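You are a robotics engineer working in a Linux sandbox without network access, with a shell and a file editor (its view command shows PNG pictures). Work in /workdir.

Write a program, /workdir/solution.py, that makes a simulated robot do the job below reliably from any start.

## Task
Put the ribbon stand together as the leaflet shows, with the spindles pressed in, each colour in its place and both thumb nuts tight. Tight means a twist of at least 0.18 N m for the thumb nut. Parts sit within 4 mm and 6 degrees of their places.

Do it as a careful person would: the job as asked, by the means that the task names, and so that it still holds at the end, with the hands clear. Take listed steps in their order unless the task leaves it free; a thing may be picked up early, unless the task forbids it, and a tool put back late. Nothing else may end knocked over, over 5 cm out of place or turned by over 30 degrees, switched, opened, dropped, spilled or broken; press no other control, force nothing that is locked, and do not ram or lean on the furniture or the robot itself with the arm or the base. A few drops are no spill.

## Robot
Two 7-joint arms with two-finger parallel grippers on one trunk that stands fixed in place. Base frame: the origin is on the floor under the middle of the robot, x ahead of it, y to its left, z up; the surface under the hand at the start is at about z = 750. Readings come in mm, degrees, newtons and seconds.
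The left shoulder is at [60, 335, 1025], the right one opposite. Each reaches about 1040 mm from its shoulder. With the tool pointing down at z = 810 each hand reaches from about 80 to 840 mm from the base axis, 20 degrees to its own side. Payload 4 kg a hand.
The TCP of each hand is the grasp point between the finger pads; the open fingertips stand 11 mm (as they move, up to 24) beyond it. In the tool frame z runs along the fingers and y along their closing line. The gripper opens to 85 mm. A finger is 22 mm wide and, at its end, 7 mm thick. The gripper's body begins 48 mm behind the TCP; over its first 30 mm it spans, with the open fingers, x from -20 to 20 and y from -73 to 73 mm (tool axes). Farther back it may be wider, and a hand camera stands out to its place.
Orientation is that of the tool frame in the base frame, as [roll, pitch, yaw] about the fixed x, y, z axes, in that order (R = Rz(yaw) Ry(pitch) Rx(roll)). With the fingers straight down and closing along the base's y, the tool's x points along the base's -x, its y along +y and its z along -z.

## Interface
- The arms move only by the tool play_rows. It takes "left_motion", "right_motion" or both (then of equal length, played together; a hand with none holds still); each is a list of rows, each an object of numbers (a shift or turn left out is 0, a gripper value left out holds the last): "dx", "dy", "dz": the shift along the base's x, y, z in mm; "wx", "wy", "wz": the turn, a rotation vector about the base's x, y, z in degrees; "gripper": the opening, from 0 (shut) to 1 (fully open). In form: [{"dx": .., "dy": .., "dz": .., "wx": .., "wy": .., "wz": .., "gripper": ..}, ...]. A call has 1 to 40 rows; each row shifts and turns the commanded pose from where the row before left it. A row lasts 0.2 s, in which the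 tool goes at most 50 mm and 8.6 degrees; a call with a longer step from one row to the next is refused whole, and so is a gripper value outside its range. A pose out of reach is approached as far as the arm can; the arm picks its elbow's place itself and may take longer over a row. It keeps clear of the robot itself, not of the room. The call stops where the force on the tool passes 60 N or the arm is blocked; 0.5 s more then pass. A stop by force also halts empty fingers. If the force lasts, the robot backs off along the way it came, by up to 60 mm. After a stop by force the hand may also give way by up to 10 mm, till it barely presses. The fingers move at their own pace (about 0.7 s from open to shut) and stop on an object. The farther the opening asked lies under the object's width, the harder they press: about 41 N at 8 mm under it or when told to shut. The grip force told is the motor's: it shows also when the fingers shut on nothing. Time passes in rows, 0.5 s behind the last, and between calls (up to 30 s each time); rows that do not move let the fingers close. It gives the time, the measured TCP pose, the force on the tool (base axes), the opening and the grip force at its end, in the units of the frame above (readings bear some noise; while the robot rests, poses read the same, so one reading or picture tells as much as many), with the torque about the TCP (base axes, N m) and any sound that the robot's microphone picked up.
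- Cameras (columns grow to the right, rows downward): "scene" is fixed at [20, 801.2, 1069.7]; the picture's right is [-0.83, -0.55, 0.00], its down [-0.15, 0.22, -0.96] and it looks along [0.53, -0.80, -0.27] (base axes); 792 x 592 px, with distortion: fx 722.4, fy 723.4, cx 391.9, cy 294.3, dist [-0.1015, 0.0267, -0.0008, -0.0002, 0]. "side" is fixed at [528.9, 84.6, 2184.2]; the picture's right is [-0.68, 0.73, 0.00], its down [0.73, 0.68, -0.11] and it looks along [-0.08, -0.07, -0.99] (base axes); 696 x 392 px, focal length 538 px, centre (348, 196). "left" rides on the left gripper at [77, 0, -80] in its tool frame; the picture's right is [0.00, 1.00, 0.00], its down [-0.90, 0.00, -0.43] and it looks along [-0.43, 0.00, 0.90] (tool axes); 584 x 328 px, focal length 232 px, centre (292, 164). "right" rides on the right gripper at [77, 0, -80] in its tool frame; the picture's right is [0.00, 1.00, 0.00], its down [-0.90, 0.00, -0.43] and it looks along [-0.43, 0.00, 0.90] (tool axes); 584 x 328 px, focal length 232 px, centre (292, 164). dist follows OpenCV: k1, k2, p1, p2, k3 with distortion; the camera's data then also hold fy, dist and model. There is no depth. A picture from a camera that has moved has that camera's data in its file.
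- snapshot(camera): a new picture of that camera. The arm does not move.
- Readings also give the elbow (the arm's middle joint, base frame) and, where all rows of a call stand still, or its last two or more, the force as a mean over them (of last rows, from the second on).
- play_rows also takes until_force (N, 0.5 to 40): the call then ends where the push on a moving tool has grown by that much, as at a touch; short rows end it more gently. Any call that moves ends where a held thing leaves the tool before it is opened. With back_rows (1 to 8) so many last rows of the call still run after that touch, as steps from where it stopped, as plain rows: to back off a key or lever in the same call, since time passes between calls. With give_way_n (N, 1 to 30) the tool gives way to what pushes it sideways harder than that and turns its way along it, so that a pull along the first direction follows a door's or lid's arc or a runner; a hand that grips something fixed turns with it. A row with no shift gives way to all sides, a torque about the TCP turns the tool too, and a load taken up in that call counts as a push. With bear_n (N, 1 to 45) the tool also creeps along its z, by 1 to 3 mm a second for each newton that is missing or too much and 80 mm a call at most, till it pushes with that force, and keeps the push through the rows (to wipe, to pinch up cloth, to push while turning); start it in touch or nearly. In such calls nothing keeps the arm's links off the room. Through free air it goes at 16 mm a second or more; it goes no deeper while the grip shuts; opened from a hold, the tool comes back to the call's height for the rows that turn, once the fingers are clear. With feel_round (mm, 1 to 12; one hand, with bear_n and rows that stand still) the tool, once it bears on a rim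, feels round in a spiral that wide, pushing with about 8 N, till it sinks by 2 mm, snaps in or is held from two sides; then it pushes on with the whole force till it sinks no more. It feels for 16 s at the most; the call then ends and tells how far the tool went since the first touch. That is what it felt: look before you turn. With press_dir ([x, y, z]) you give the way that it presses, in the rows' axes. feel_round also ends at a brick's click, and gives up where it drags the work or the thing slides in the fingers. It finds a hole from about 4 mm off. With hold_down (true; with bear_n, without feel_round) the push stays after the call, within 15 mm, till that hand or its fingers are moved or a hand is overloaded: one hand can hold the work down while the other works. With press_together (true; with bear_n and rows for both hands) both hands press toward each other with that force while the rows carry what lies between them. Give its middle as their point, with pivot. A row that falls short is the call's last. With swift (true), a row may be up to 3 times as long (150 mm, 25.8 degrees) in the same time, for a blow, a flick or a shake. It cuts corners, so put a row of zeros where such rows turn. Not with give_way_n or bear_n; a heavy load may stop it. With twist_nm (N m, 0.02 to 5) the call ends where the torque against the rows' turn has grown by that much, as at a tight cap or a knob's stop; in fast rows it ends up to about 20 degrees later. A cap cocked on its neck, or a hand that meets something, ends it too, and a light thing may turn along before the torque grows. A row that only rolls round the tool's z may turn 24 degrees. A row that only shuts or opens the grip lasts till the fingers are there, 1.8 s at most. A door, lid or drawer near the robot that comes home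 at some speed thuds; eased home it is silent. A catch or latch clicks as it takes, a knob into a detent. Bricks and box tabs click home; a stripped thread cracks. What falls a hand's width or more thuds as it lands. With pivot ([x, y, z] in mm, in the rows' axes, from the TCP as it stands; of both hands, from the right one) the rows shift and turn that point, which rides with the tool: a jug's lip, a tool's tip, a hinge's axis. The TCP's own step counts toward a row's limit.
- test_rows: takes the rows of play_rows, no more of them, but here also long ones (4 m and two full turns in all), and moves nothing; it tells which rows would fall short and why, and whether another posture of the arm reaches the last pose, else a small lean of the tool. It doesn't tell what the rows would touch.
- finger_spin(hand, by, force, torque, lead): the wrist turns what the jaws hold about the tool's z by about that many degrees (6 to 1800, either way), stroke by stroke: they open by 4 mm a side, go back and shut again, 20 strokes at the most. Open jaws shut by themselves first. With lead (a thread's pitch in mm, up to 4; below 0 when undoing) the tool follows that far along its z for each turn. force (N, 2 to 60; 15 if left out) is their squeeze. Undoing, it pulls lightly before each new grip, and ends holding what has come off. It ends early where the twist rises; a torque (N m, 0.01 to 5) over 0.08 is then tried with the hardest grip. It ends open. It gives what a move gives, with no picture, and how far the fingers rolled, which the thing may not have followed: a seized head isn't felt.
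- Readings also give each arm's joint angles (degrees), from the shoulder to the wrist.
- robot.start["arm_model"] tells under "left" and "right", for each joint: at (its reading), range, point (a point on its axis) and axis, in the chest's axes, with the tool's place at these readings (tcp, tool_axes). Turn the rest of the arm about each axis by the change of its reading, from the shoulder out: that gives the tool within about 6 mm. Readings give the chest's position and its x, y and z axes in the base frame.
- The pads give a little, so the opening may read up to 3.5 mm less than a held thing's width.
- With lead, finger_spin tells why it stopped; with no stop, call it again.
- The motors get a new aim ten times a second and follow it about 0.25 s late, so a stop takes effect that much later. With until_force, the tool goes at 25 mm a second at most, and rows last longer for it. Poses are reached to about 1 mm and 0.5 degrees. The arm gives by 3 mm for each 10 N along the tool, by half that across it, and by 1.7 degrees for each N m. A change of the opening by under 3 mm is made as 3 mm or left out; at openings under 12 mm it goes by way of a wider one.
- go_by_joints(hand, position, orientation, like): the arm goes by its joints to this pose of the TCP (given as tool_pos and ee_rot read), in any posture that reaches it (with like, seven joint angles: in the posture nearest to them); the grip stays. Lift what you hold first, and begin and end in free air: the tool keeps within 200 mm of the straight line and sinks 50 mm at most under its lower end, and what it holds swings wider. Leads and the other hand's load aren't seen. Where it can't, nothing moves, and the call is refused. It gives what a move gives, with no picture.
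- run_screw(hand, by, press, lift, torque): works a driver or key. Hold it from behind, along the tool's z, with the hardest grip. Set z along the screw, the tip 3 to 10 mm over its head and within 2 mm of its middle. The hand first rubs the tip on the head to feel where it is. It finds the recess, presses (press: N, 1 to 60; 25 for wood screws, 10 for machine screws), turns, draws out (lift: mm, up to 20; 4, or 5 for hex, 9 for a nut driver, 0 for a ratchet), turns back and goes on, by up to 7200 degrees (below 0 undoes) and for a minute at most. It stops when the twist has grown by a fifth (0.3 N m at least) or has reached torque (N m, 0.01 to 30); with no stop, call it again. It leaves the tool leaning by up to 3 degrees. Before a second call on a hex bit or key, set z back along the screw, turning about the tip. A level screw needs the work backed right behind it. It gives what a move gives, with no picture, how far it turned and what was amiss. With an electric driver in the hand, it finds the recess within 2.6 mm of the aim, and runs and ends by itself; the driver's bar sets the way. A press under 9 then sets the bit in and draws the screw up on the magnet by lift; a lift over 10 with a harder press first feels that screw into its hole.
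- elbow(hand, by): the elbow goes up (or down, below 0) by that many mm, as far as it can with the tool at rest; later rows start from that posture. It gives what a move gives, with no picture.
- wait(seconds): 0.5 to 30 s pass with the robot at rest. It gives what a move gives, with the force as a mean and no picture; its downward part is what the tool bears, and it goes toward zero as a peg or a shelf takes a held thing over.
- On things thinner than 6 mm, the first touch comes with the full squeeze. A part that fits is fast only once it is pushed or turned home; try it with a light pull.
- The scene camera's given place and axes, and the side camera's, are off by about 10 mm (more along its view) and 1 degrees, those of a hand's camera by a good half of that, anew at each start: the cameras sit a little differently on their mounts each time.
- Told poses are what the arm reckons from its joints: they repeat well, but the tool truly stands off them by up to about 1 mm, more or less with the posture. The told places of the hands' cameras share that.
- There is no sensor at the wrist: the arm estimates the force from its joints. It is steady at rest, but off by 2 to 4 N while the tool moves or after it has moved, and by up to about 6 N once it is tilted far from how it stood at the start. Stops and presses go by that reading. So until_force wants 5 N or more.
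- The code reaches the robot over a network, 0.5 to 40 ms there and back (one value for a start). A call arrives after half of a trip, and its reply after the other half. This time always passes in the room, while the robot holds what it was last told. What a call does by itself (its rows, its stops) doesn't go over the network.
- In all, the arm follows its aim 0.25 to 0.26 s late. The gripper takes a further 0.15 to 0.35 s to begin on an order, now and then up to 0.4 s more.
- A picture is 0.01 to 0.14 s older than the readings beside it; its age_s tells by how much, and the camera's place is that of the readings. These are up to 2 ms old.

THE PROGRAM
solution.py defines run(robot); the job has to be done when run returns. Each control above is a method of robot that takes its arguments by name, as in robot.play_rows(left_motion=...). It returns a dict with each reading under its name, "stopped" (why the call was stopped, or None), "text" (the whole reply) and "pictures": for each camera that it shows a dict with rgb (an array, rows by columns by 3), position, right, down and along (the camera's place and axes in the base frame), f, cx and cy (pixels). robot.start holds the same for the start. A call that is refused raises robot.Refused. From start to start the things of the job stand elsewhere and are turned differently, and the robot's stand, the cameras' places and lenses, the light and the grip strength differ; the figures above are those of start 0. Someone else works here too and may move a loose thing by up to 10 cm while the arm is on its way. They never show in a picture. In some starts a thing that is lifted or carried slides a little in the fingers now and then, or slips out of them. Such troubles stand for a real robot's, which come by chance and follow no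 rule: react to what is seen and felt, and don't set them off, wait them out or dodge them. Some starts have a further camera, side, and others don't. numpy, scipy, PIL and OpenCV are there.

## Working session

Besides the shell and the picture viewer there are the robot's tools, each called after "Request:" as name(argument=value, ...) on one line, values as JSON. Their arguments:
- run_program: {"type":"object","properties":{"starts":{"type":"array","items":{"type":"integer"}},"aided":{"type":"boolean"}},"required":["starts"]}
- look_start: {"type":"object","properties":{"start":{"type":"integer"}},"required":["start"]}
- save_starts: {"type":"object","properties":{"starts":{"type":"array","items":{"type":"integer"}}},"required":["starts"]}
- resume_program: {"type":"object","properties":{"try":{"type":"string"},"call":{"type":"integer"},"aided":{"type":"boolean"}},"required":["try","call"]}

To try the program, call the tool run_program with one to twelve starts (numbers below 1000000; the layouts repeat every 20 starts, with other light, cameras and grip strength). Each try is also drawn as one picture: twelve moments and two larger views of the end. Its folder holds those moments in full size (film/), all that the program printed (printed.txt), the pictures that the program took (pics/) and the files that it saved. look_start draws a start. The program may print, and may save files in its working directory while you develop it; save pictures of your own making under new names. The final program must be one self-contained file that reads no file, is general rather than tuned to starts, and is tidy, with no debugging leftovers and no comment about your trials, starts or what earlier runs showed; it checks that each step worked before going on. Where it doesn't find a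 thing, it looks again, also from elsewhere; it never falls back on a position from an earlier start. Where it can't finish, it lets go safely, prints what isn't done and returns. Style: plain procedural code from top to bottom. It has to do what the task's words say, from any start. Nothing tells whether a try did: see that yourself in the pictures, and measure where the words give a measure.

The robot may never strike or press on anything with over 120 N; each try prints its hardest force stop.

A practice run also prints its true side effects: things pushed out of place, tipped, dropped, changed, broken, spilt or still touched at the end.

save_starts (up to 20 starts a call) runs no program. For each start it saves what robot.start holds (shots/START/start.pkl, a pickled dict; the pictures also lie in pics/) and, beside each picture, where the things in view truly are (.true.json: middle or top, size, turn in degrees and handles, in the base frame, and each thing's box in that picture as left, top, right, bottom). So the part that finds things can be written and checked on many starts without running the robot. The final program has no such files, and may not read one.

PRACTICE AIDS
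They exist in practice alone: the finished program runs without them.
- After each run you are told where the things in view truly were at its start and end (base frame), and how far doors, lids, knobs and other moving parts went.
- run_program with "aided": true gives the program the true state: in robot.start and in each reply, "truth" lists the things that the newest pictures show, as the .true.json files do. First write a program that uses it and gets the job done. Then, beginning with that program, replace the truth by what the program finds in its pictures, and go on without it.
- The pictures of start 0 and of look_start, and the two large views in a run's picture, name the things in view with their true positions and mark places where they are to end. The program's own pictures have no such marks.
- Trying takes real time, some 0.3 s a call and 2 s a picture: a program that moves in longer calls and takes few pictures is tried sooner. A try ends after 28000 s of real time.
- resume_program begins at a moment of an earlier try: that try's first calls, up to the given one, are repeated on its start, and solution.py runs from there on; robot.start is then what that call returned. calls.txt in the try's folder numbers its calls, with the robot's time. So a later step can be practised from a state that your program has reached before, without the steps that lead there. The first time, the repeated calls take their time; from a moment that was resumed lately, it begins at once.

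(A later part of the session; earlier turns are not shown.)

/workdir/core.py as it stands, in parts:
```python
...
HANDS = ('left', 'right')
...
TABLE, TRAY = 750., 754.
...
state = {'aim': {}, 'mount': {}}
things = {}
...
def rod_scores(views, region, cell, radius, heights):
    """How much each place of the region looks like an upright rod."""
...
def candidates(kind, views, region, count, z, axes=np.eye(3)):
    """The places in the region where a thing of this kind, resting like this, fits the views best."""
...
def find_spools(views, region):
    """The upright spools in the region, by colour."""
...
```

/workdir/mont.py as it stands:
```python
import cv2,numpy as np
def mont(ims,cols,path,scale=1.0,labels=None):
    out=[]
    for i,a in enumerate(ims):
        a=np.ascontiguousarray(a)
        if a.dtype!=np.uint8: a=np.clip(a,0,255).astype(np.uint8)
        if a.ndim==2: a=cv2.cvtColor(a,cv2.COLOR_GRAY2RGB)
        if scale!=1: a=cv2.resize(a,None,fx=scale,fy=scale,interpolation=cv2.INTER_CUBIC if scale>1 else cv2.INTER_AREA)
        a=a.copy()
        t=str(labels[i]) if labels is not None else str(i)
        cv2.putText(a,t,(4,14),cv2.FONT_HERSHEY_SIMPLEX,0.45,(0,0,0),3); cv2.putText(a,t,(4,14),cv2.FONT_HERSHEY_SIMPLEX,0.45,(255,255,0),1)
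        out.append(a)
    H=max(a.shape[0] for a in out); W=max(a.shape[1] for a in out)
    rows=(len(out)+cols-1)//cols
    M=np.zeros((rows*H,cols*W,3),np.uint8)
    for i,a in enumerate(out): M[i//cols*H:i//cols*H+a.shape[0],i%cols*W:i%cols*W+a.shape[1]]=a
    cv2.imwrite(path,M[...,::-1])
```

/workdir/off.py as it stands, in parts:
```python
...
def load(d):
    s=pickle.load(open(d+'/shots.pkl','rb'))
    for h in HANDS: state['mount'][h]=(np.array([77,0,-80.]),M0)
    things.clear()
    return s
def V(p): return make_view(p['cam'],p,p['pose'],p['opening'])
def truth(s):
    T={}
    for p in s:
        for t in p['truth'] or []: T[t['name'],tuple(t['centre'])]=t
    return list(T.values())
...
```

```bash
cd /workdir && cat src/b_vision.py src/c_find.py
```

```text
# ---------------------------------------------------------------- seeing

def make_view(hand, picture, pose, opening):
    """A picture with its camera's place and a mask of what the gripper leaves free."""
    rgb = picture['rgb']
    if picture.get('dist') is not None:
        lens = np.array([[picture['f'], 0, picture['cx']], [0, picture.get('fy', picture['f']), picture['cy']], [0, 0, 1]])
        rgb = cv2.undistort(rgb, lens, np.array(picture['dist'], float), None, np.array([lens[0], [0, picture['f'], picture['cy']], lens[2]]))
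    view = dict(hand=hand, pose=pose, rgb=cv2.GaussianBlur(rgb.astype(np.float32), (0, 0), .6), f=picture['f'],
                centre=np.array([picture['cx'], picture['cy']]) - .5)
    place_camera(view, *state['mount'][hand])
    covered = np.zeros(rgb.shape[:2], np.uint8)
    for outline, x0, x1 in gripper_parts(opening)[:5]:
        corners = np.array([(x, y, z) for y, z in outline for x in (x0, x1)]) @ tool_axes(pose).T + pose[:3]
        cv2.fillConvexPoly(covered, cv2.convexHull(project(view, corners).round().astype(np.int32)), 1)
    view['free'] = 1 - cv2.dilate(covered, np.ones((9, 9), np.uint8)).astype(np.float32)
    view['free'][:3] = view['free'][-3:] = view['free'][:, :3] = view['free'][:, -3:] = 0
    return view


def place_camera(view, offset, axes):
    tool = tool_axes(view['pose'])
    view['eye'], view['axes'] = view['pose'][:3] + tool @ offset, tool @ axes


def project(view, points):
    q = (points - view['eye']) @ view['axes']
    return q[..., :2] / np.maximum(q[..., 2:], 1) * view['f'] + view['centre']


def unproject(view, pixel, z):
    ray = view['axes'] @ np.r_[(pixel - view['centre']) / view['f'], 1]
    return view['eye'] + ray * (z - view['eye'][2]) / ray[2]


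def sample(image, pixels, border=cv2.BORDER_CONSTANT):
    flat = pixels.astype(np.float32).reshape(len(pixels), -1, 2)
    values = cv2.remap(image, flat, None, cv2.INTER_LINEAR, borderMode=border)
    return values.reshape(pixels.shape[:-1] + image.shape[2:])


def contour(thing, eye):
    """Points on a thing's edges and on the outlines of its rods as seen from the eye, and their tangents."""
    shape = SHAPES[thing['kind']]
    rows = [shape['edges']]
    local_eye = (eye - thing['at']) @ thing['axes']
    for x, y, radius, foot, top in shape['rods']:
        if top - foot > 15 and radius < 15:
            toward = math.atan2(local_eye[1] - y, local_eye[0] - x)
            spread = math.acos(min(1, radius / (math.hypot(local_eye[0] - x, local_eye[1] - y) + 1e-6)))
            if spread > .8:
                rows += [[[x + radius * math.cos(a), y + radius * math.sin(a), z, 0, 0, 1] for z in np.arange(foot + 3, top - 1, 4)]
                         for a in (toward - spread, toward + spread)]
    rows = np.vstack(rows)
    return rows[:, :3] @ thing['axes'].T + thing['at'], rows[:, 3:] @ thing['axes'].T


def hidden(points, eye, blockers):
    """Which points lie behind or inside one of the blockers."""
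    blocked = np.zeros(len(points), bool)
    for thing in blockers:
        shape = SHAPES[thing['kind']]
        start, rays = (eye - thing['at']) @ thing['axes'], (points - eye) @ thing['axes'] + 1e-9
        solids = [(x, y, r, r, foot, top, True) for x, y, r, foot, top in shape['rods']] + [box + (False,) for box in shape['boxes']]
        for x, y, hx, hy, foot, top, is_round in solids:
            middle, half = np.array([x, y, (foot + top) / 2]) - start, np.array([hx, hy, (top - foot) / 2]) - .4
            near, far = (middle - half * np.sign(rays)) / rays, (middle + half * np.sign(rays)) / rays
            enter, leave = near.max(1), np.minimum(far.min(1), 1)
            if is_round:
                square = (rays[:, :2] ** 2).sum(1)
                closest = rays[:, :2] @ middle[:2] / square
                chord = np.sqrt(np.maximum(0, closest ** 2 - (middle[:2] @ middle[:2] - half[0] ** 2) / square))
                enter, leave = np.maximum(enter, closest - chord), np.minimum(leave, closest + chord)
            blocked |= enter < leave
    return blocked


def visible(points, view, blockers):
    return (sample(view['free'], project(view, points)) > .99) & ~hidden(points, view['eye'], blockers)


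def known_things(group=()):
    return list(group) + [t for t in things.values() if t['state'] != 'lost' and not any(t is g for g in group)]


def edge_profiles(group, views, moves, reach):
    """For each visible contour point: how far the moves shift it across its edge, and the edge strength along there."""
    shifts, strengths = [], []
    offsets = np.arange(-reach - 1, reach + 1.01, .25)
    for view in views:
        points, tangents = map(np.vstack, zip(*(contour(thing, view['eye']) for thing in group)))
        keep = visible(points, view, known_things(group))
        along = project(view, points + tangents) - project(view, points)
        keep &= np.linalg.norm(along, axis=1) > .25 * view['f'] / np.linalg.norm(points - view['eye'], axis=1)
        if not keep.any():
            continue
        points, along = points[keep], along[keep] / np.linalg.norm(along[keep], axis=1, keepdims=True)
        pixels, across = project(view, points), along[:, ::-1] * [1, -1]
        shifts.append(np.stack([((project(view, points + m[:3] + np.cross(m[3:], points - group[0]['at'])) - pixels) * across).sum(1)
                                for m in moves], 1))
        line = pixels[:, None] + across[:, None] * offsets[:, None]
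        colours = sum(sample(view['rgb'], line + along[:, None] * s, cv2.BORDER_REPLICATE) for s in (-1, 0, 1)) / 3
        strength = np.linalg.norm(colours[:, 6:] - colours[:, :-6], axis=2)
        strengths.append(strength * (sample(view['free'], line[:, 3:-3]) > .5))
    if not shifts:
        return np.zeros((0, len(moves))), None, None
    return np.vstack(shifts), np.vstack(strengths), offsets[3:-3]


def displace(group, move):
    turn, pivot = Rotation.from_rotvec(move[3:]).as_matrix(), group[0]['at']
    for thing in group:
        thing['at'], thing['axes'] = pivot + turn @ (thing['at'] - pivot) + move[:3], turn @ thing['axes']


def edge_peaks(strength, offsets):
    """The offset of each profile's nearest clear peak, and its weight."""
    inner = strength[:, 1:-1]
    peaks = inner * ((inner >= strength[:, :-2]) & (inner > strength[:, 2:]))
    i = (np.sqrt(peaks) * np.exp(-(offsets[1:-1] / 1.8) ** 2)).argmax(1)
    before, top, after = (strength[np.arange(len(i)), i + k] for k in range(3))
    fine = np.clip((after - before) / (2 * (2 * top - before - after) + 1e-6), -.5, .5)
    found = peaks[np.arange(len(i)), i]
    return offsets[i + 1] + .25 * fine, found ** 2 / (found ** 2 + 10 ** 2)


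def fit(group, views, moves, span):
    """Moves a rigid group of things by up to span units of each move till its contour lies on the edges in the views.

    Returns the share of the visible contour that has an edge under it, and the number of contour points seen."""
    moves = np.array(moves, float)
    shifts, strength, offsets = edge_profiles(group, views, moves, 3)
    if len(shifts) < 12:
        return 0., 0
    total = np.zeros(len(moves))
    if span:
        reach = min(60, math.ceil(np.abs(shifts).sum(1).max() * span)) + 2
        shifts, strength, offsets = edge_profiles(group, views, moves, reach)
        crest = np.maximum(0, strength - cv2.blur(strength, (25, 1)))
        crest = cv2.GaussianBlur(crest / (crest + 8), (0, 0), sigmaX=2, sigmaY=.01)
        steps = np.linspace(-span, span, 2 * min(10, math.ceil(span * 1.5)) + 1)
        trials = np.array(list(itertools.product(steps, repeat=len(moves))))
        some = np.arange(0, len(shifts), 1 + len(shifts) // 400)
        index = np.clip(((trials @ shifts[some].T - offsets[0]) * 4).round().astype(int), 0, len(offsets) - 1)
        total = trials[(crest[some, index].mean(1) - .01 * np.linalg.norm(trials, axis=1) / span).argmax()]
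        displace(group, total @ moves)
    for _ in range(3):
        shifts, strength, offsets = edge_profiles(group, views, moves, 3)
        if len(shifts) < 12:
            return 0., 0
        found, weight = edge_peaks(strength, offsets)
        step = np.zeros(len(moves))
        for scale in (1.5, 1., .7, .5, .5):
            w = weight / (1 + ((found - shifts @ step) / scale) ** 2)
            step = np.linalg.solve(shifts.T @ (shifts * w[:, None]) + .5 * np.eye(len(moves)), shifts.T @ (w * found) - .1 * total)
        displace(group, step @ moves)
        total = total + step
    return float(np.mean(weight * np.exp(-((found - shifts @ step) / .9) ** 2))), len(found)


SLIDES = [(1, 0, 0, 0, 0, 0), (0, 1, 0, 0, 0, 0), (0, 0, 3, 0, 0, 0)]


def flat_moves(thing):
    """Sliding on a level surface and, unless the thing stands upright and is round, turning on it."""
    moves = [(1, 0, 0, 0, 0, 0), (0, 1, 0, 0, 0, 0), (0, 0, 0, 0, 0, 1 / 100)]
    return moves[:2] if not SHAPES[thing['kind']]['boxes'] and abs(thing['axes'][2, 2]) > .9 else moves


def level_grid(region, z, cell):
    x, y = np.meshgrid(np.arange(region[0], region[1], cell), np.arange(region[2], region[3], cell), indexing='ij')
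    return np.stack([x, y, np.full_like(x, z, float)], -1)


def edge_field(view, grid):
    """The edges of a view laid on a level grid, as vectors of twice their direction, and where the view shows the grid."""
    pixels = project(view, grid)
    colours = cv2.GaussianBlur(sample(view['rgb'], pixels, cv2.BORDER_REPLICATE), (0, 0), .5)
    free = cv2.erode(sample(view['free'], pixels), np.ones((3, 3)))
    gx, gy = cv2.Sobel(colours, -1, 0, 1, scale=.25), cv2.Sobel(colours, -1, 1, 0, scale=.25)
    xx, yy, xy = (gx * gx).sum(2), (gy * gy).sum(2), (gx * gy).sum(2)
    return np.dstack([yy - xx, -2 * xy]) * (free / (xx + yy + 25 ** 2))[..., None], free


def doubled(tangents):
    return np.stack([tangents[..., 0] ** 2 - tangents[..., 1] ** 2, 2 * tangents[..., 0] * tangents[..., 1]], -1)


def rod_scores(views, region, cell, radius, heights):
    """How much each place of the region looks like an upright rod."""
    total, seen = 0, 0
    for view, z in itertools.product(views, heights):
        grid = level_grid(region, z, cell)
        field, free = edge_field(view, grid)
        away = grid[..., :2] - view['eye'][:2]
        distance = np.linalg.norm(away, axis=2, keepdims=True) + 1e-6
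        cells, side = (grid[..., 1::-1] - grid[0, 0, 1::-1]) / cell, away / distance * [1, -1] * radius / cell
        sides = [(sample(field, cells + s * side) * doubled(away / distance)).sum(2) for s in (-1, 1)]
        free = free * (distance[..., 0] > 15)
        total, seen = total + np.minimum(*sides) * free, seen + free
    return total / (seen + .15 * len(views) * len(heights))


def outline_scores(views, region, cell, thing, turns):
    """How much each place of the region looks like the thing from above, at the best of the turns, and that turn."""
    points, tangents = contour(thing, thing['at'] + 5000 * UP)
    keep = ~hidden(points, thing['at'] + 5000 * UP, [thing]) & (np.abs(tangents[:, 2]) < .5)
    points, tangents = points[keep], tangents[keep]
    half = int(np.linalg.norm(points[:, :2], axis=1).max() / cell) + 2
    levels = (points[:, 2] / 4).round()
    levels = [levels == level for level in set(levels) if (levels == level).mean() > .15]
    fields = []
    for level in levels:
        layers, free = zip(*(edge_field(view, level_grid(region, points[level, 2].mean(), cell)) for view in views))
        fields.append(cv2.GaussianBlur(sum(layers) / np.maximum(1, sum(free))[..., None], (0, 0), .5))
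    scores = np.zeros((len(turns),) + fields[0].shape[:2], np.float32)
    for (i, turn), (level, field) in itertools.product(enumerate(turns), list(zip(levels, fields))):
        kernel = np.zeros((2 * half + 1, 2 * half + 1, 2), np.float32)
        cells = ((points[level] @ about_z(turn).T)[:, :2] / cell).round().astype(int) + half
        np.add.at(kernel, tuple(cells.T), doubled(tangents[level] @ about_z(turn).T))
        scores[i] += sum(cv2.filter2D(field[..., k], -1, kernel[..., k], borderType=cv2.BORDER_CONSTANT) for k in (0, 1))
    return scores.max(0) / sum(level.sum() for level in levels), np.array(turns)[scores.argmax(0)]


def candidates(kind, views, region, count, z, axes=np.eye(3)):
    """The places in the region where a thing of this kind, resting like this, fits the views best."""
    model = dict(kind=kind, at=np.array([0, 0, z]), axes=axes, state='loose')
    is_round = len(flat_moves(model)) == 2
    cell = 1.5 if is_round else 2.5
    if kind == 'spindle' and is_round:
        scores = rod_scores(views, region, cell, 6, z + np.arange(35, 115, 15))
        turns = 0 * scores
    else:
        scores, turns = outline_scores(views, region, cell, model, [0] if is_round else np.arange(0, 180, 2.))
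    found = []
    for _ in range(count):
        i, j = np.unravel_index(scores.argmax(), scores.shape)
        if scores[i, j] < .08:
            break
        for flip in (0, 180) if kind == 'stand' else (0,):
            thing = dict(model, at=np.array([region[0] + i * cell, region[2] + j * cell, z]), axes=about_z(turns[i, j] + flip) @ axes)
            thing['score'] = float(scores[i, j])
            thing['quality'], thing['seen'] = fit([thing], views, flat_moves(thing), 4)
            found.append(thing)
        cv2.circle(scores, (int(j), int(i)), int(18 / cell), -1, -1)
    return found


def colours_at(thing, local_points, views):
    """The colours that the views show at these points of a thing, view by view."""
    points = np.array(local_points, float)[:, :3] @ thing['axes'].T + thing['at']
    shown = [(view, visible(points, view, known_things([thing]))) for view in views]
    return [sample(view['rgb'], project(view, points[keep])) for view, keep in shown if keep.mean() > .3]


# ---------------------------------------------------------------- finding things

# How much darker than its cream flange each label is in red, green and blue.
LABELS = dict(white=(0, -.02, -.06), yellow=(0, .04, .59), black=(.74, .74, .73), red=(.09, .66, .65), green=(.66, .34, .59),
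              orange=(.01, .37, .66), pink=(.02, .37, .15), purple=(.47, .64, .21), blue=(.69, .54, .11), brown=(.43, .58, .65))
LEAST_QUALITY = dict(stand=.4, bar=.45, guide=.3, spindle=.35, nut=.35, white=.33)


def spool_colour(thing, views):
    """The colour of the spool whose top lies where this thing's top does, or None if there is none."""
    height = SPOOL_HEIGHTS[thing['kind']]
    darker = []
    for view in views:
        found = [colours_at(thing, ring(0, 0, height, radius), [view]) for radius in (25, 15, 3)]
        if found[0] and found[1]:
            flange, label = np.median(found[0][0], 0), np.median(found[1][0], 0)
            has_hole = not found[2] or thing['state'] == 'placed' or np.percentile(found[2][0], 30) < .6 * flange.mean()
            if has_hole and flange.min() > max(90, .78 * flange.max()):
                darker.append(1 - label / flange)
    if not darker:
        return None
    darker = np.median(darker, 0)
    misfit = {colour: min(np.linalg.norm(darker - gloss * np.array(label)) for gloss in np.arange(.65, 1.25, .05))
              for colour, label in LABELS.items()}
    best = min(misfit, key=misfit.get)
    return best if misfit[best] < .17 else None


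def looks_right(thing, views):
    """Whether a fitted thing has edges and colours enough to be the real one."""
    kind = thing['kind']
    if thing['quality'] < LEAST_QUALITY.get(kind, .45) or thing['seen'] < 20:
        return False
    if kind in LABELS:
        return spool_colour(thing, views) == kind
    probes = dict(stand=rectangle(0, 0, BASE_TOP, 48, 138), bar=rectangle(0, 0, 12, 10, 138), guide=rectangle(0, 0, 40, 1, 65),
                  nut=ring(0, 0, 14.3, 10), spindle=ring(0, 0, 119, 1))[kind]
    shown = colours_at(thing, probes, views)
    tints = [np.median(colours, 0) + 1 for colours in shown]
    if kind in ('stand', 'bar'):
        return any(r > g > b and b < .8 * r for r, g, b in tints)
    if kind == 'nut':
        return any(b < .88 * min(r, g) and r > .95 * g for r, g, b in tints)
    return all(tint.min() > .6 * tint.max() for tint in tints) or kind == 'spindle'


def floor_under(thing, views):
    """The height of what a loose round thing stands on: the green table or a grey tray."""
    shape = SHAPES[thing['kind']]
    shown = colours_at(thing, ring(0, 0, 0, max(rod[2] for rod in shape['rods']) + 4), views)
    green = np.mean([np.mean(c[:, 2] < .75 * c[:, 1]) for c in shown]) if shown else 0
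    return TABLE if green > .6 else TRAY


def settle(thing, views, kind, floor):
    """Refits a found thing as this kind on this floor, with its top on the same line of sight."""
    top = thing['at'] + UP * SHAPES[thing['kind']]['edges'][:, 2].max()
    height = SHAPES[kind]['edges'][:, 2].max()
    places = [unproject(view, project(view, top), floor + height) for view in views if visible(top[None], view, [])[0]]
    thing.update(kind=kind, at=np.r_[np.mean(places or [top], 0)[:2], floor])
    thing['quality'], thing['seen'] = fit([thing], views, flat_moves(thing), 3)


def find_spools(views, region):
    """The upright spools in the region, by colour."""
    found = {}
    for thing in candidates('red', views, region, 9, TRAY + 3) + candidates('white', views, region, 9, TRAY):
        colour = spool_colour(thing, views) if thing['quality'] > .25 else None
        if colour and (colour == 'white') == (thing['kind'] == 'white'):
            settle(thing, views, colour, TRAY)
            if floor_under(thing, views) == TABLE:
                settle(thing, views, colour, TABLE)
            if looks_right(thing, views) and thing['quality'] * thing['seen'] > found.get(colour, {}).get('weight', 0):
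                found[colour] = dict(thing, weight=thing['quality'] * thing['seen'])
    return found


def calibrate(hand, views):
    """Corrects the camera's mount till the spools stand at the same places in all views. Returns the misfit left."""
    offset, axes = state['mount'][hand]
    sightings = []
    for view in views:
        for thing in candidates('red', [view], WORKSPACE, 7, TRAY + 3):
            quality, seen = fit([thing], [view], SLIDES, 1)
            quality, seen = fit([thing], [view], SLIDES, 0)
            colour = spool_colour(thing, [view]) if quality > .55 and seen > 90 else None
            top = (thing['at'] + UP * SPOOL_HEIGHTS['red'] - view['eye']) @ view['axes']
            if colour not in (None, 'white') and np.linalg.norm(top) < 420:
                sightings.append((view, colour, top, TRAY + SPOOL_HEIGHTS[colour]))
    colours = np.array([s[1] for s in sightings])
    if len(sightings) < len(set(colours)) + 5:
        return math.inf

    def misfit(x):
        state['mount'][hand] = offset + x[:3], axes @ Rotation.from_rotvec(x[3:], degrees=True).as_matrix()
        for view in views:
            place_camera(view, *state['mount'][hand])
        tops = [view['eye'] + view['axes'] @ top for view, _, top, _ in sightings]
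        places = np.array([unproject(view, project(view, top), z)[:2] for (view, _, _, z), top in zip(sightings, tops)])
        places -= [places[colours == colour].mean(0) for colour in colours]
        heights = np.array([top[2] - s[3] for s, top in zip(sightings, tops)])
        return np.r_[places.ravel(), heights / 10, x[:3] / 20, x[3:] / 2]

    correction = least_squares(misfit, np.zeros(6), loss='soft_l1', f_scale=.4).x
    return float(np.median(np.abs(misfit(correction)[:2 * len(sightings)])))
```

```bash
cd /workdir && cat mot.py off.py; cat t11.py
```

```text
import math, pickle
import numpy as np, cv2
from scipy.spatial.transform import Rotation

HANDS = ('left', 'right')
W = {'aim': {}, 'shots': []}

def rotation(pose):
    return Rotation.from_euler('ZYX', [pose[3], -pose[4], pose[5]], degrees=True).as_matrix() @ np.diag([1., -1., -1.])

def measured(hand):
    r = W['reading']
    R = Rotation.from_euler('xyz', r[hand + '_ee_rot'], degrees=True).as_matrix() @ np.diag([1., -1., -1.])
    yaw, pitch, roll = Rotation.from_matrix(R).as_euler('ZYX', degrees=True)
    near = W['aim'][hand][3]
    return np.r_[r[hand + '_tool_pos'], near + (yaw - near + 180) % 360 - 180, -pitch, roll]

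def rows_along(start, poses, step):
    rows, last = [], start
    for goal in poses:
        goal = np.asarray(goal, float)
        d = goal - last
        n = max(1, math.ceil(np.linalg.norm(d[:3]) / step), math.ceil(np.linalg.norm(d[3:]) / 8))
        path = [last + d * i / n for i in range(n + 1)]
        for a, b in zip(path, path[1:]):
            w = Rotation.from_matrix(rotation(b) @ rotation(a).T).as_rotvec(degrees=True)
            rows.append(dict(zip(('dx', 'dy', 'dz', 'wx', 'wy', 'wz'), map(float, np.r_[b[:3] - a[:3], w]))))
        last = goal
    return rows

def move(paths, step=45, opening=None, **options):
    rows = {h: rows_along(W['aim'][h], p, step) for h, p in paths.items()}
    n = max(map(len, rows.values()))
    for h in rows:
        rows[h] += [{}] * (n - len(rows[h]))
        if opening is not None: rows[h][0]['gripper'] = opening / 85
    for i in range(0, n, 40):
        r = W['reading'] = W['robot'].play_rows(**{h + '_motion': rows[h][i:i + 40] for h in rows}, **options)
        if r['stopped']: break
    for h in rows:
        W['aim'][h] = np.asarray(paths[h][-1], float)
        m = measured(h)
        print(f"{r['clock']:.1f}", h, W['aim'][h].round(1), (m - W['aim'][h]).round(1), r['stopped'] or '', 'REACH' if 'out of reach' in r['text'] else '', r[h+'_joint angles'])
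        if r['stopped'] or np.abs(m - W['aim'][h]).max() > 5: W['aim'][h] = m
    return r

def begin(robot):
    W['robot'], W['reading'] = robot, robot.start
    for h in HANDS:
        arm = robot.start['arm_model'][h]
        W['aim'][h] = np.array([0, 0, 0, math.copysign(180, arm['at'][6] * arm['axis'][6][2]), 0, 0.])
        W['aim'][h] = measured(h)

def snap(hand, tag):
    r = W['robot'].snapshot(camera=hand)
    p = dict(r['pictures'][hand], cam=hand, tag=tag, truth=r.get('truth'), pose=measured(hand), opening=W['reading'][hand + '_opening'])
    W['shots'].append(p)
    return p
import pickle,glob,time,numpy as np,cv2
from core import *
import core
from mont import mont
np.set_printoptions(precision=2,suppress=True,linewidth=170)
a=np.arcsin(.43); M0=np.array([[0,1,0],[-np.cos(a),0,-np.sin(a)],[-np.sin(a),0,np.cos(a)]]).T
def load(d):
    s=pickle.load(open(d+'/shots.pkl','rb'))
    for h in HANDS: state['mount'][h]=(np.array([77,0,-80.]),M0)
    things.clear()
    return s
def V(p): return make_view(p['cam'],p,p['pose'],p['opening'])
def truth(s):
    T={}
    for p in s:
        for t in p['truth'] or []: T[t['name'],tuple(t['centre'])]=t
    return list(T.values())
def draw(v,group,scale=2,blockers=None):
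    im=cv2.resize(v['rgb'].clip(0,255).astype(np.uint8),None,fx=scale,fy=scale,interpolation=cv2.INTER_CUBIC)
    cs,_=cv2.findContours((cv2.resize(v['free'],None,fx=scale,fy=scale)>.5).astype(np.uint8),cv2.RETR_LIST,cv2.CHAIN_APPROX_SIMPLE); cv2.drawContours(im,cs,-1,(255,0,255),1)
    for t in group:
        P,_=contour(t,v['eye']); k=visible(P,v,known_things(group))
        for q in project(v,P[k]): cv2.circle(im,tuple((((q+.5)*scale-.5)*16).round().astype(int)),12,(0,255,255),-1,cv2.LINE_AA,4)
    return im
from off import *
cal={}
for d in sorted(glob.glob('runs/011_*'))[:8]:
    s=load(d); T=truth(s); vs={}
    for h in HANDS:
        vs[h]=[V(p) for p in s if p['cam']==h and p['tag'] in('survey','cal')]
        calibrate(h,vs[h])
    cal[d]=dict(state['mount'])
    allv=vs['left']+vs['right']
    things.update(find_spools(allv,WORKSPACE))
    print(d,len(things))
    for kind,n,z,name in (('stand',2,TABLE,'stand'),('bar',3,TABLE,'top bar'),('guide',4,TRAY,'guide'),('spindle',6,TRAY,'spindle'),('nut',6,TRAY,'spindle')):
        t0=time.time(); c=candidates(kind,allv,WORKSPACE,n,z); out=[]
        for t in c:
            near=min([u for u in T if name in u['name']],key=lambda u:np.hypot(*(np.array(u['centre'][:2])-t['at'][:2])))
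            out.append(f"{np.hypot(*(np.array(near['centre'][:2])-t['at'][:2])):.1f},{wrapped(heading(t['axes'][:,0])-near['yaw']-90):.0f} s{t['score']:.2f} q{t['quality']:.2f}{'*' if looks_right(t,allv) else ''}")
        print('  ',kind,f'{time.time()-t0:.1f}s',' | '.join(out))
        if kind=='stand': things['stand']=max(c,key=lambda t:t['quality'])
pickle.dump(cal,open('v/cal.pkl','wb'))
```

View /workdir/start0/pics/000_scene.png

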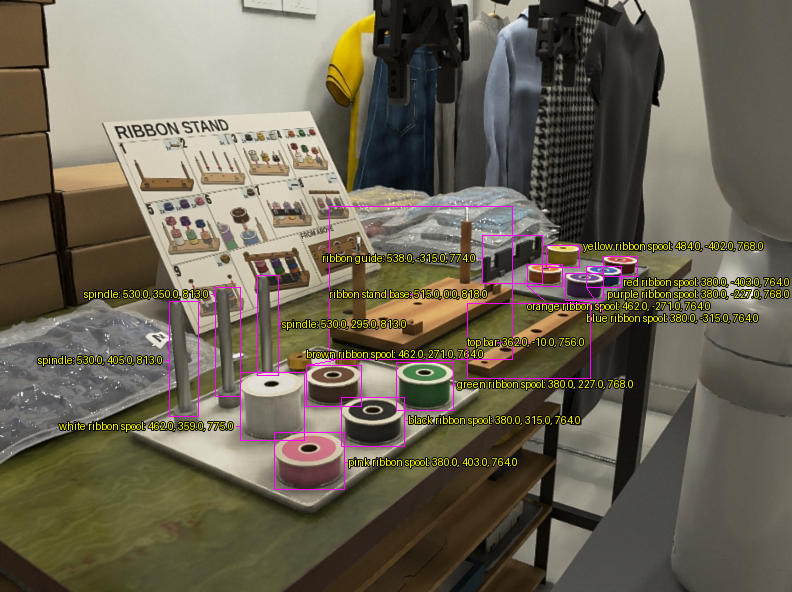

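```bash
cd /workdir && cat mont.py && cat > t12.py <<'E'
from off import *
d='runs/011_start21'
s=load(d)
print([(p['cam'],p['tag'],p['pose'].round(0).tolist()) for p in s])
ims=[p['rgb'] for p in s]
rows=[np.hstack(ims[i:i+3]+[ims[0]*0]*(3-len(ims[i:i+3]))) for i in range(0,len(ims),3)]
cv2.imwrite('v/m.png',np.vstack(rows)[...,::-1])
E
python3 t12.py
```

```text
import cv2,numpy as np
def mont(ims,cols,path,scale=1.0,labels=None):
    out=[]
    for i,a in enumerate(ims):
        a=np.ascontiguousarray(a)
        if a.dtype!=np.uint8: a=np.clip(a,0,255).astype(np.uint8)
        if a.ndim==2: a=cv2.cvtColor(a,cv2.COLOR_GRAY2RGB)
        if scale!=1: a=cv2.resize(a,None,fx=scale,fy=scale,interpolation=cv2.INTER_CUBIC if scale>1 else cv2.INTER_AREA)
        a=a.copy()
        t=str(labels[i]) if labels is not None else str(i)
        cv2.putText(a,t,(4,14),cv2.FONT_HERSHEY_SIMPLEX,0.45,(0,0,0),3); cv2.putText(a,t,(4,14),cv2.FONT_HERSHEY_SIMPLEX,0.45,(255,255,0),1)
        out.append(a)
    H=max(a.shape[0] for a in out); W=max(a.shape[1] for a in out)
    rows=(len(out)+cols-1)//cols
    M=np.zeros((rows*H,cols*W,3),np.uint8)
    for i,a in enumerate(out): M[i//cols*H:i//cols*H+a.shape[0],i%cols*W:i%cols*W+a.shape[1]]=a
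    cv2.imwrite(path,M[...,::-1])
[('left', 'survey', [520.0, 319.0, 1019.0, 0.0, 25.0, -0.0]), ('right', 'survey', [520.0, -200.0, 1021.0, 0.0, 25.0, -0.0]), ('left', 'cal', [398.0, 395.0, 929.0, -65.0, 25.0, 0.0]), ('right', 'cal', [392.0, -226.0, 930.0, -65.0, 25.0, 0.0]), ('left', 'cal', [450.0, 365.0, 929.0, 0.0, 0.0, 0.0]), ('right', 'cal', [446.0, -257.0, 930.0, 0.0, 0.0, 0.0]), ('left', 'cal', [398.0, 334.0, 930.0, 65.0, 25.0, -0.0]), ('right', 'cal', [392.0, -287.0, 931.0, 65.0, 25.0, -0.0]), ('left', 'spindle', [529.0, 400.0, 929.0, -0.0, -0.0, -0.0]), ('right', 'guide', [532.0, -216.0, 870.0, 80.0, -0.0, 0.0]), ('left', 'nuts', [529.0, 276.0, 929.0, -20.0, 20.0, 0.0]), ('right', 'guide', [532.0, -256.0, 951.0, 0.0, 25.0, -0.0]), ('left', 'stand', [541.0, 48.0, 1000.0, -30.0, 25.0, -0.0]), ('left', 'stand', [561.0, 48.0, 949.0, -60.0, 0.0, -0.0]), ('right', 'bar', [373.0, 49.0, 951.0, 0.0, 0.0, -0.0]), ('right', 'bar', [374.0, 49.0, 951.0, 70.0, 15.0, -0.0])]
```

View /workdir/v/m.png

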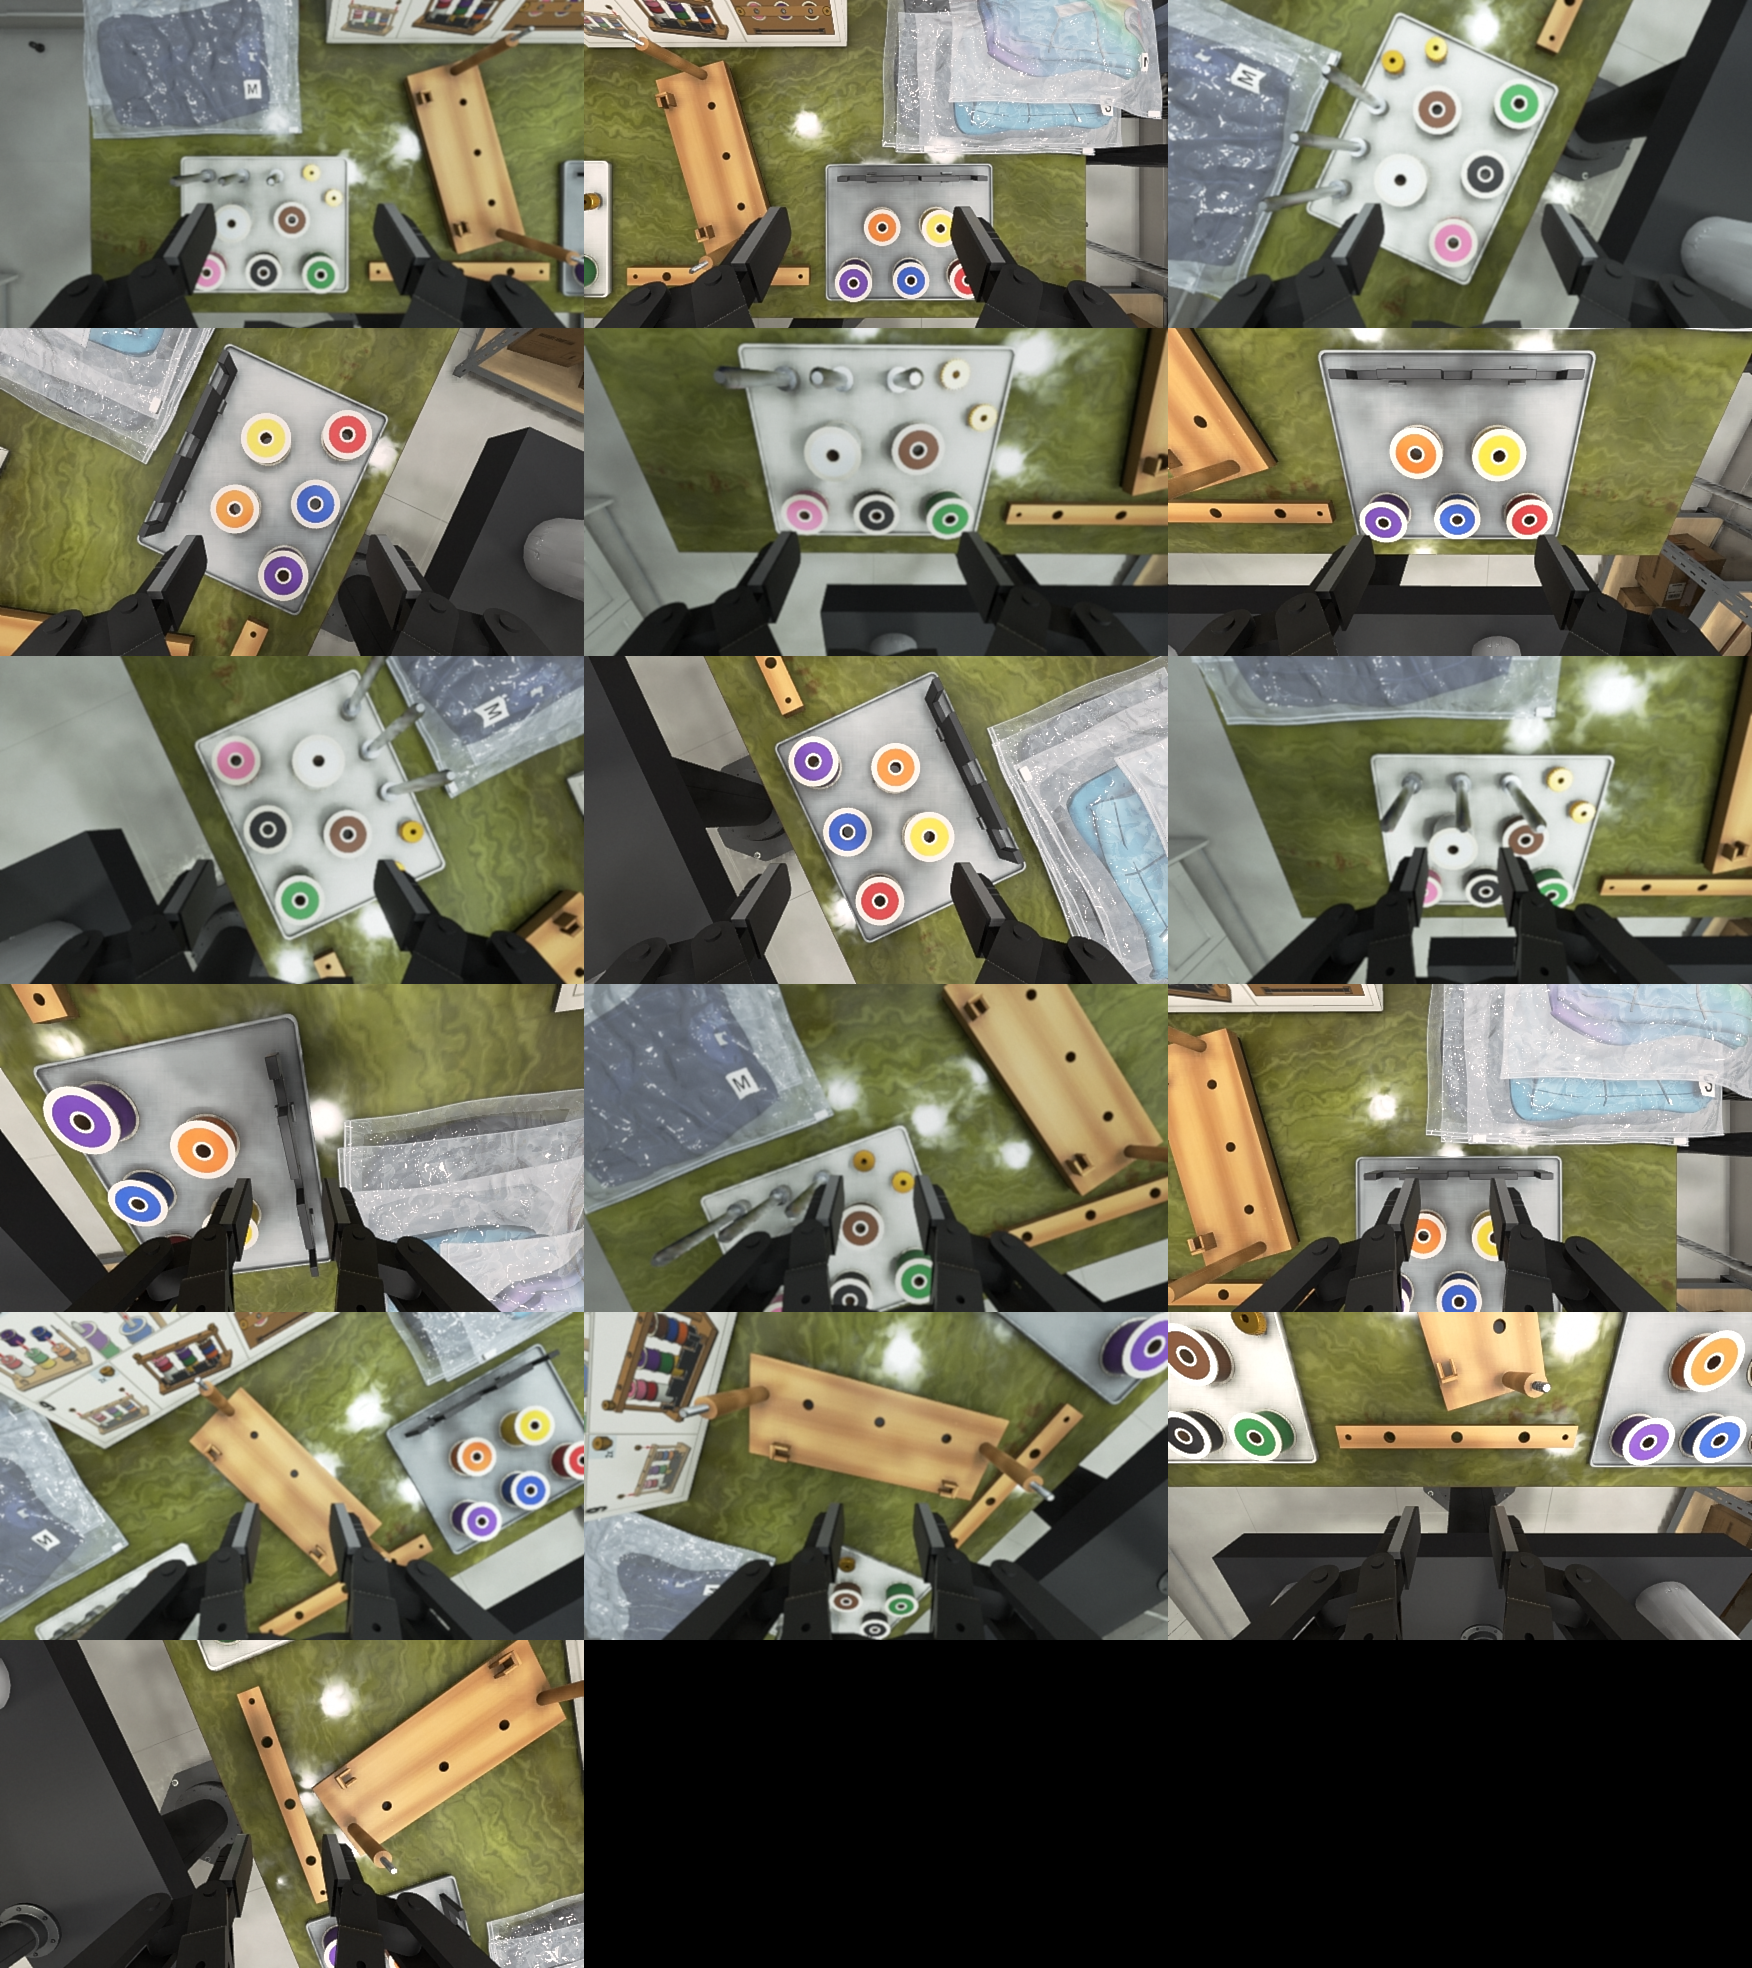

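```bash
cd /workdir && cat > t13.py <<'E'
from off import *
cal=pickle.load(open('v/cal.pkl','rb'))
ims=[]
for d in sorted(glob.glob('runs/011_*'))[:8]:
    s=load(d); T=truth(s); state['mount'].update(cal[d])
    vs={h:[V(p) for p in s if p['cam']==h and p['tag'] in('survey','cal')] for h in HANDS}
    sp=find_spools(vs['left'],(260,900,100,680)); things.update(sp)
    c0=np.median([t['at'] for t in sp.values()],0)
    region=(c0[0]-120,c0[0]+220,c0[1]-200,c0[1]+200)
    c=candidates('spindle',vs['left'],region,7,TRAY); out=[]
    for t in c:
        near=min([u for u in T if 'spindle' in u['name']],key=lambda u:np.hypot(*(np.array(u['centre'][:2])-t['at'][:2])))
        out.append(f"{np.hypot(*(np.array(near['centre'][:2])-t['at'][:2])):.1f} s{t['score']:.2f} q{t['quality']:.2f}")
    print(d,' | '.join(out))
    sc=rod_scores(vs['left'],region,1.5,6,TRAY+np.arange(35,115,15))
    ims.append(np.clip(sc*400,0,255)[::-1,::-1])
mont(ims,4,'v/m.png',1.5)
E
python3 t13.py
```

```text
runs/011_start21 1.9 s0.32 q0.52 | 2.7 s0.27 q0.49 | 134.6 s0.22 q0.29 | 73.6 s0.21 q0.18 | 121.6 s0.21 q0.22 | 1.9 s0.17 q0.49 | 21.6 s0.16 q0.36
runs/011_start23 160.6 s0.43 q0.46 | 1.9 s0.39 q0.55 | 68.2 s0.39 q0.24 | 144.5 s0.29 q0.39 | 131.8 s0.27 q0.29 | 2.4 s0.23 q0.56 | 69.8 s0.20 q0.32
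runs/011_start24 0.9 s0.38 q0.54 | 0.7 s0.31 q0.58 | 1.1 s0.30 q0.53 | 66.9 s0.28 q0.23 | 142.5 s0.26 q0.25 | 16.2 s0.22 q0.38 | 66.0 s0.19 q0.36
runs/011_start26 160.8 s0.43 q0.45 | 2.5 s0.33 q0.55 | 149.6 s0.32 q0.40 | 135.0 s0.31 q0.30 | 2.7 s0.26 q0.62 | 2.8 s0.25 q0.55 | 15.6 s0.23 q0.43
runs/011_start31 0.8 s0.32 q0.60 | 136.4 s0.27 q0.25 | 0.8 s0.26 q0.56 | 137.1 s0.25 q0.28 | 0.6 s0.25 q0.58 | 68.9 s0.20 q0.14 | 59.4 s0.17 q0.17
runs/011_start32 147.4 s0.45 q0.41 | 1.4 s0.36 q0.60 | 1.7 s0.24 q0.57 | 6.2 s0.20 q0.38 | 67.3 s0.19 q0.20 | 13.2 s0.19 q0.39 | 83.8 s0.16 q0.28
runs/011_start33 0.3 s0.40 q0.60 | 0.3 s0.33 q0.58 | 0.6 s0.24 q0.58 | 129.0 s0.23 q0.30 | 73.1 s0.16 q0.32 | 122.3 s0.13 q0.27 | 20.2 s0.13 q0.35
runs/011_start38 164.3 s0.48 q0.44 | 1.7 s0.42 q0.56 | 146.8 s0.39 q0.41 | 68.4 s0.37 q0.25 | 0.9 s0.35 q0.58 | 130.8 s0.29 q0.29 | 0.7 s0.26 q0.60
```

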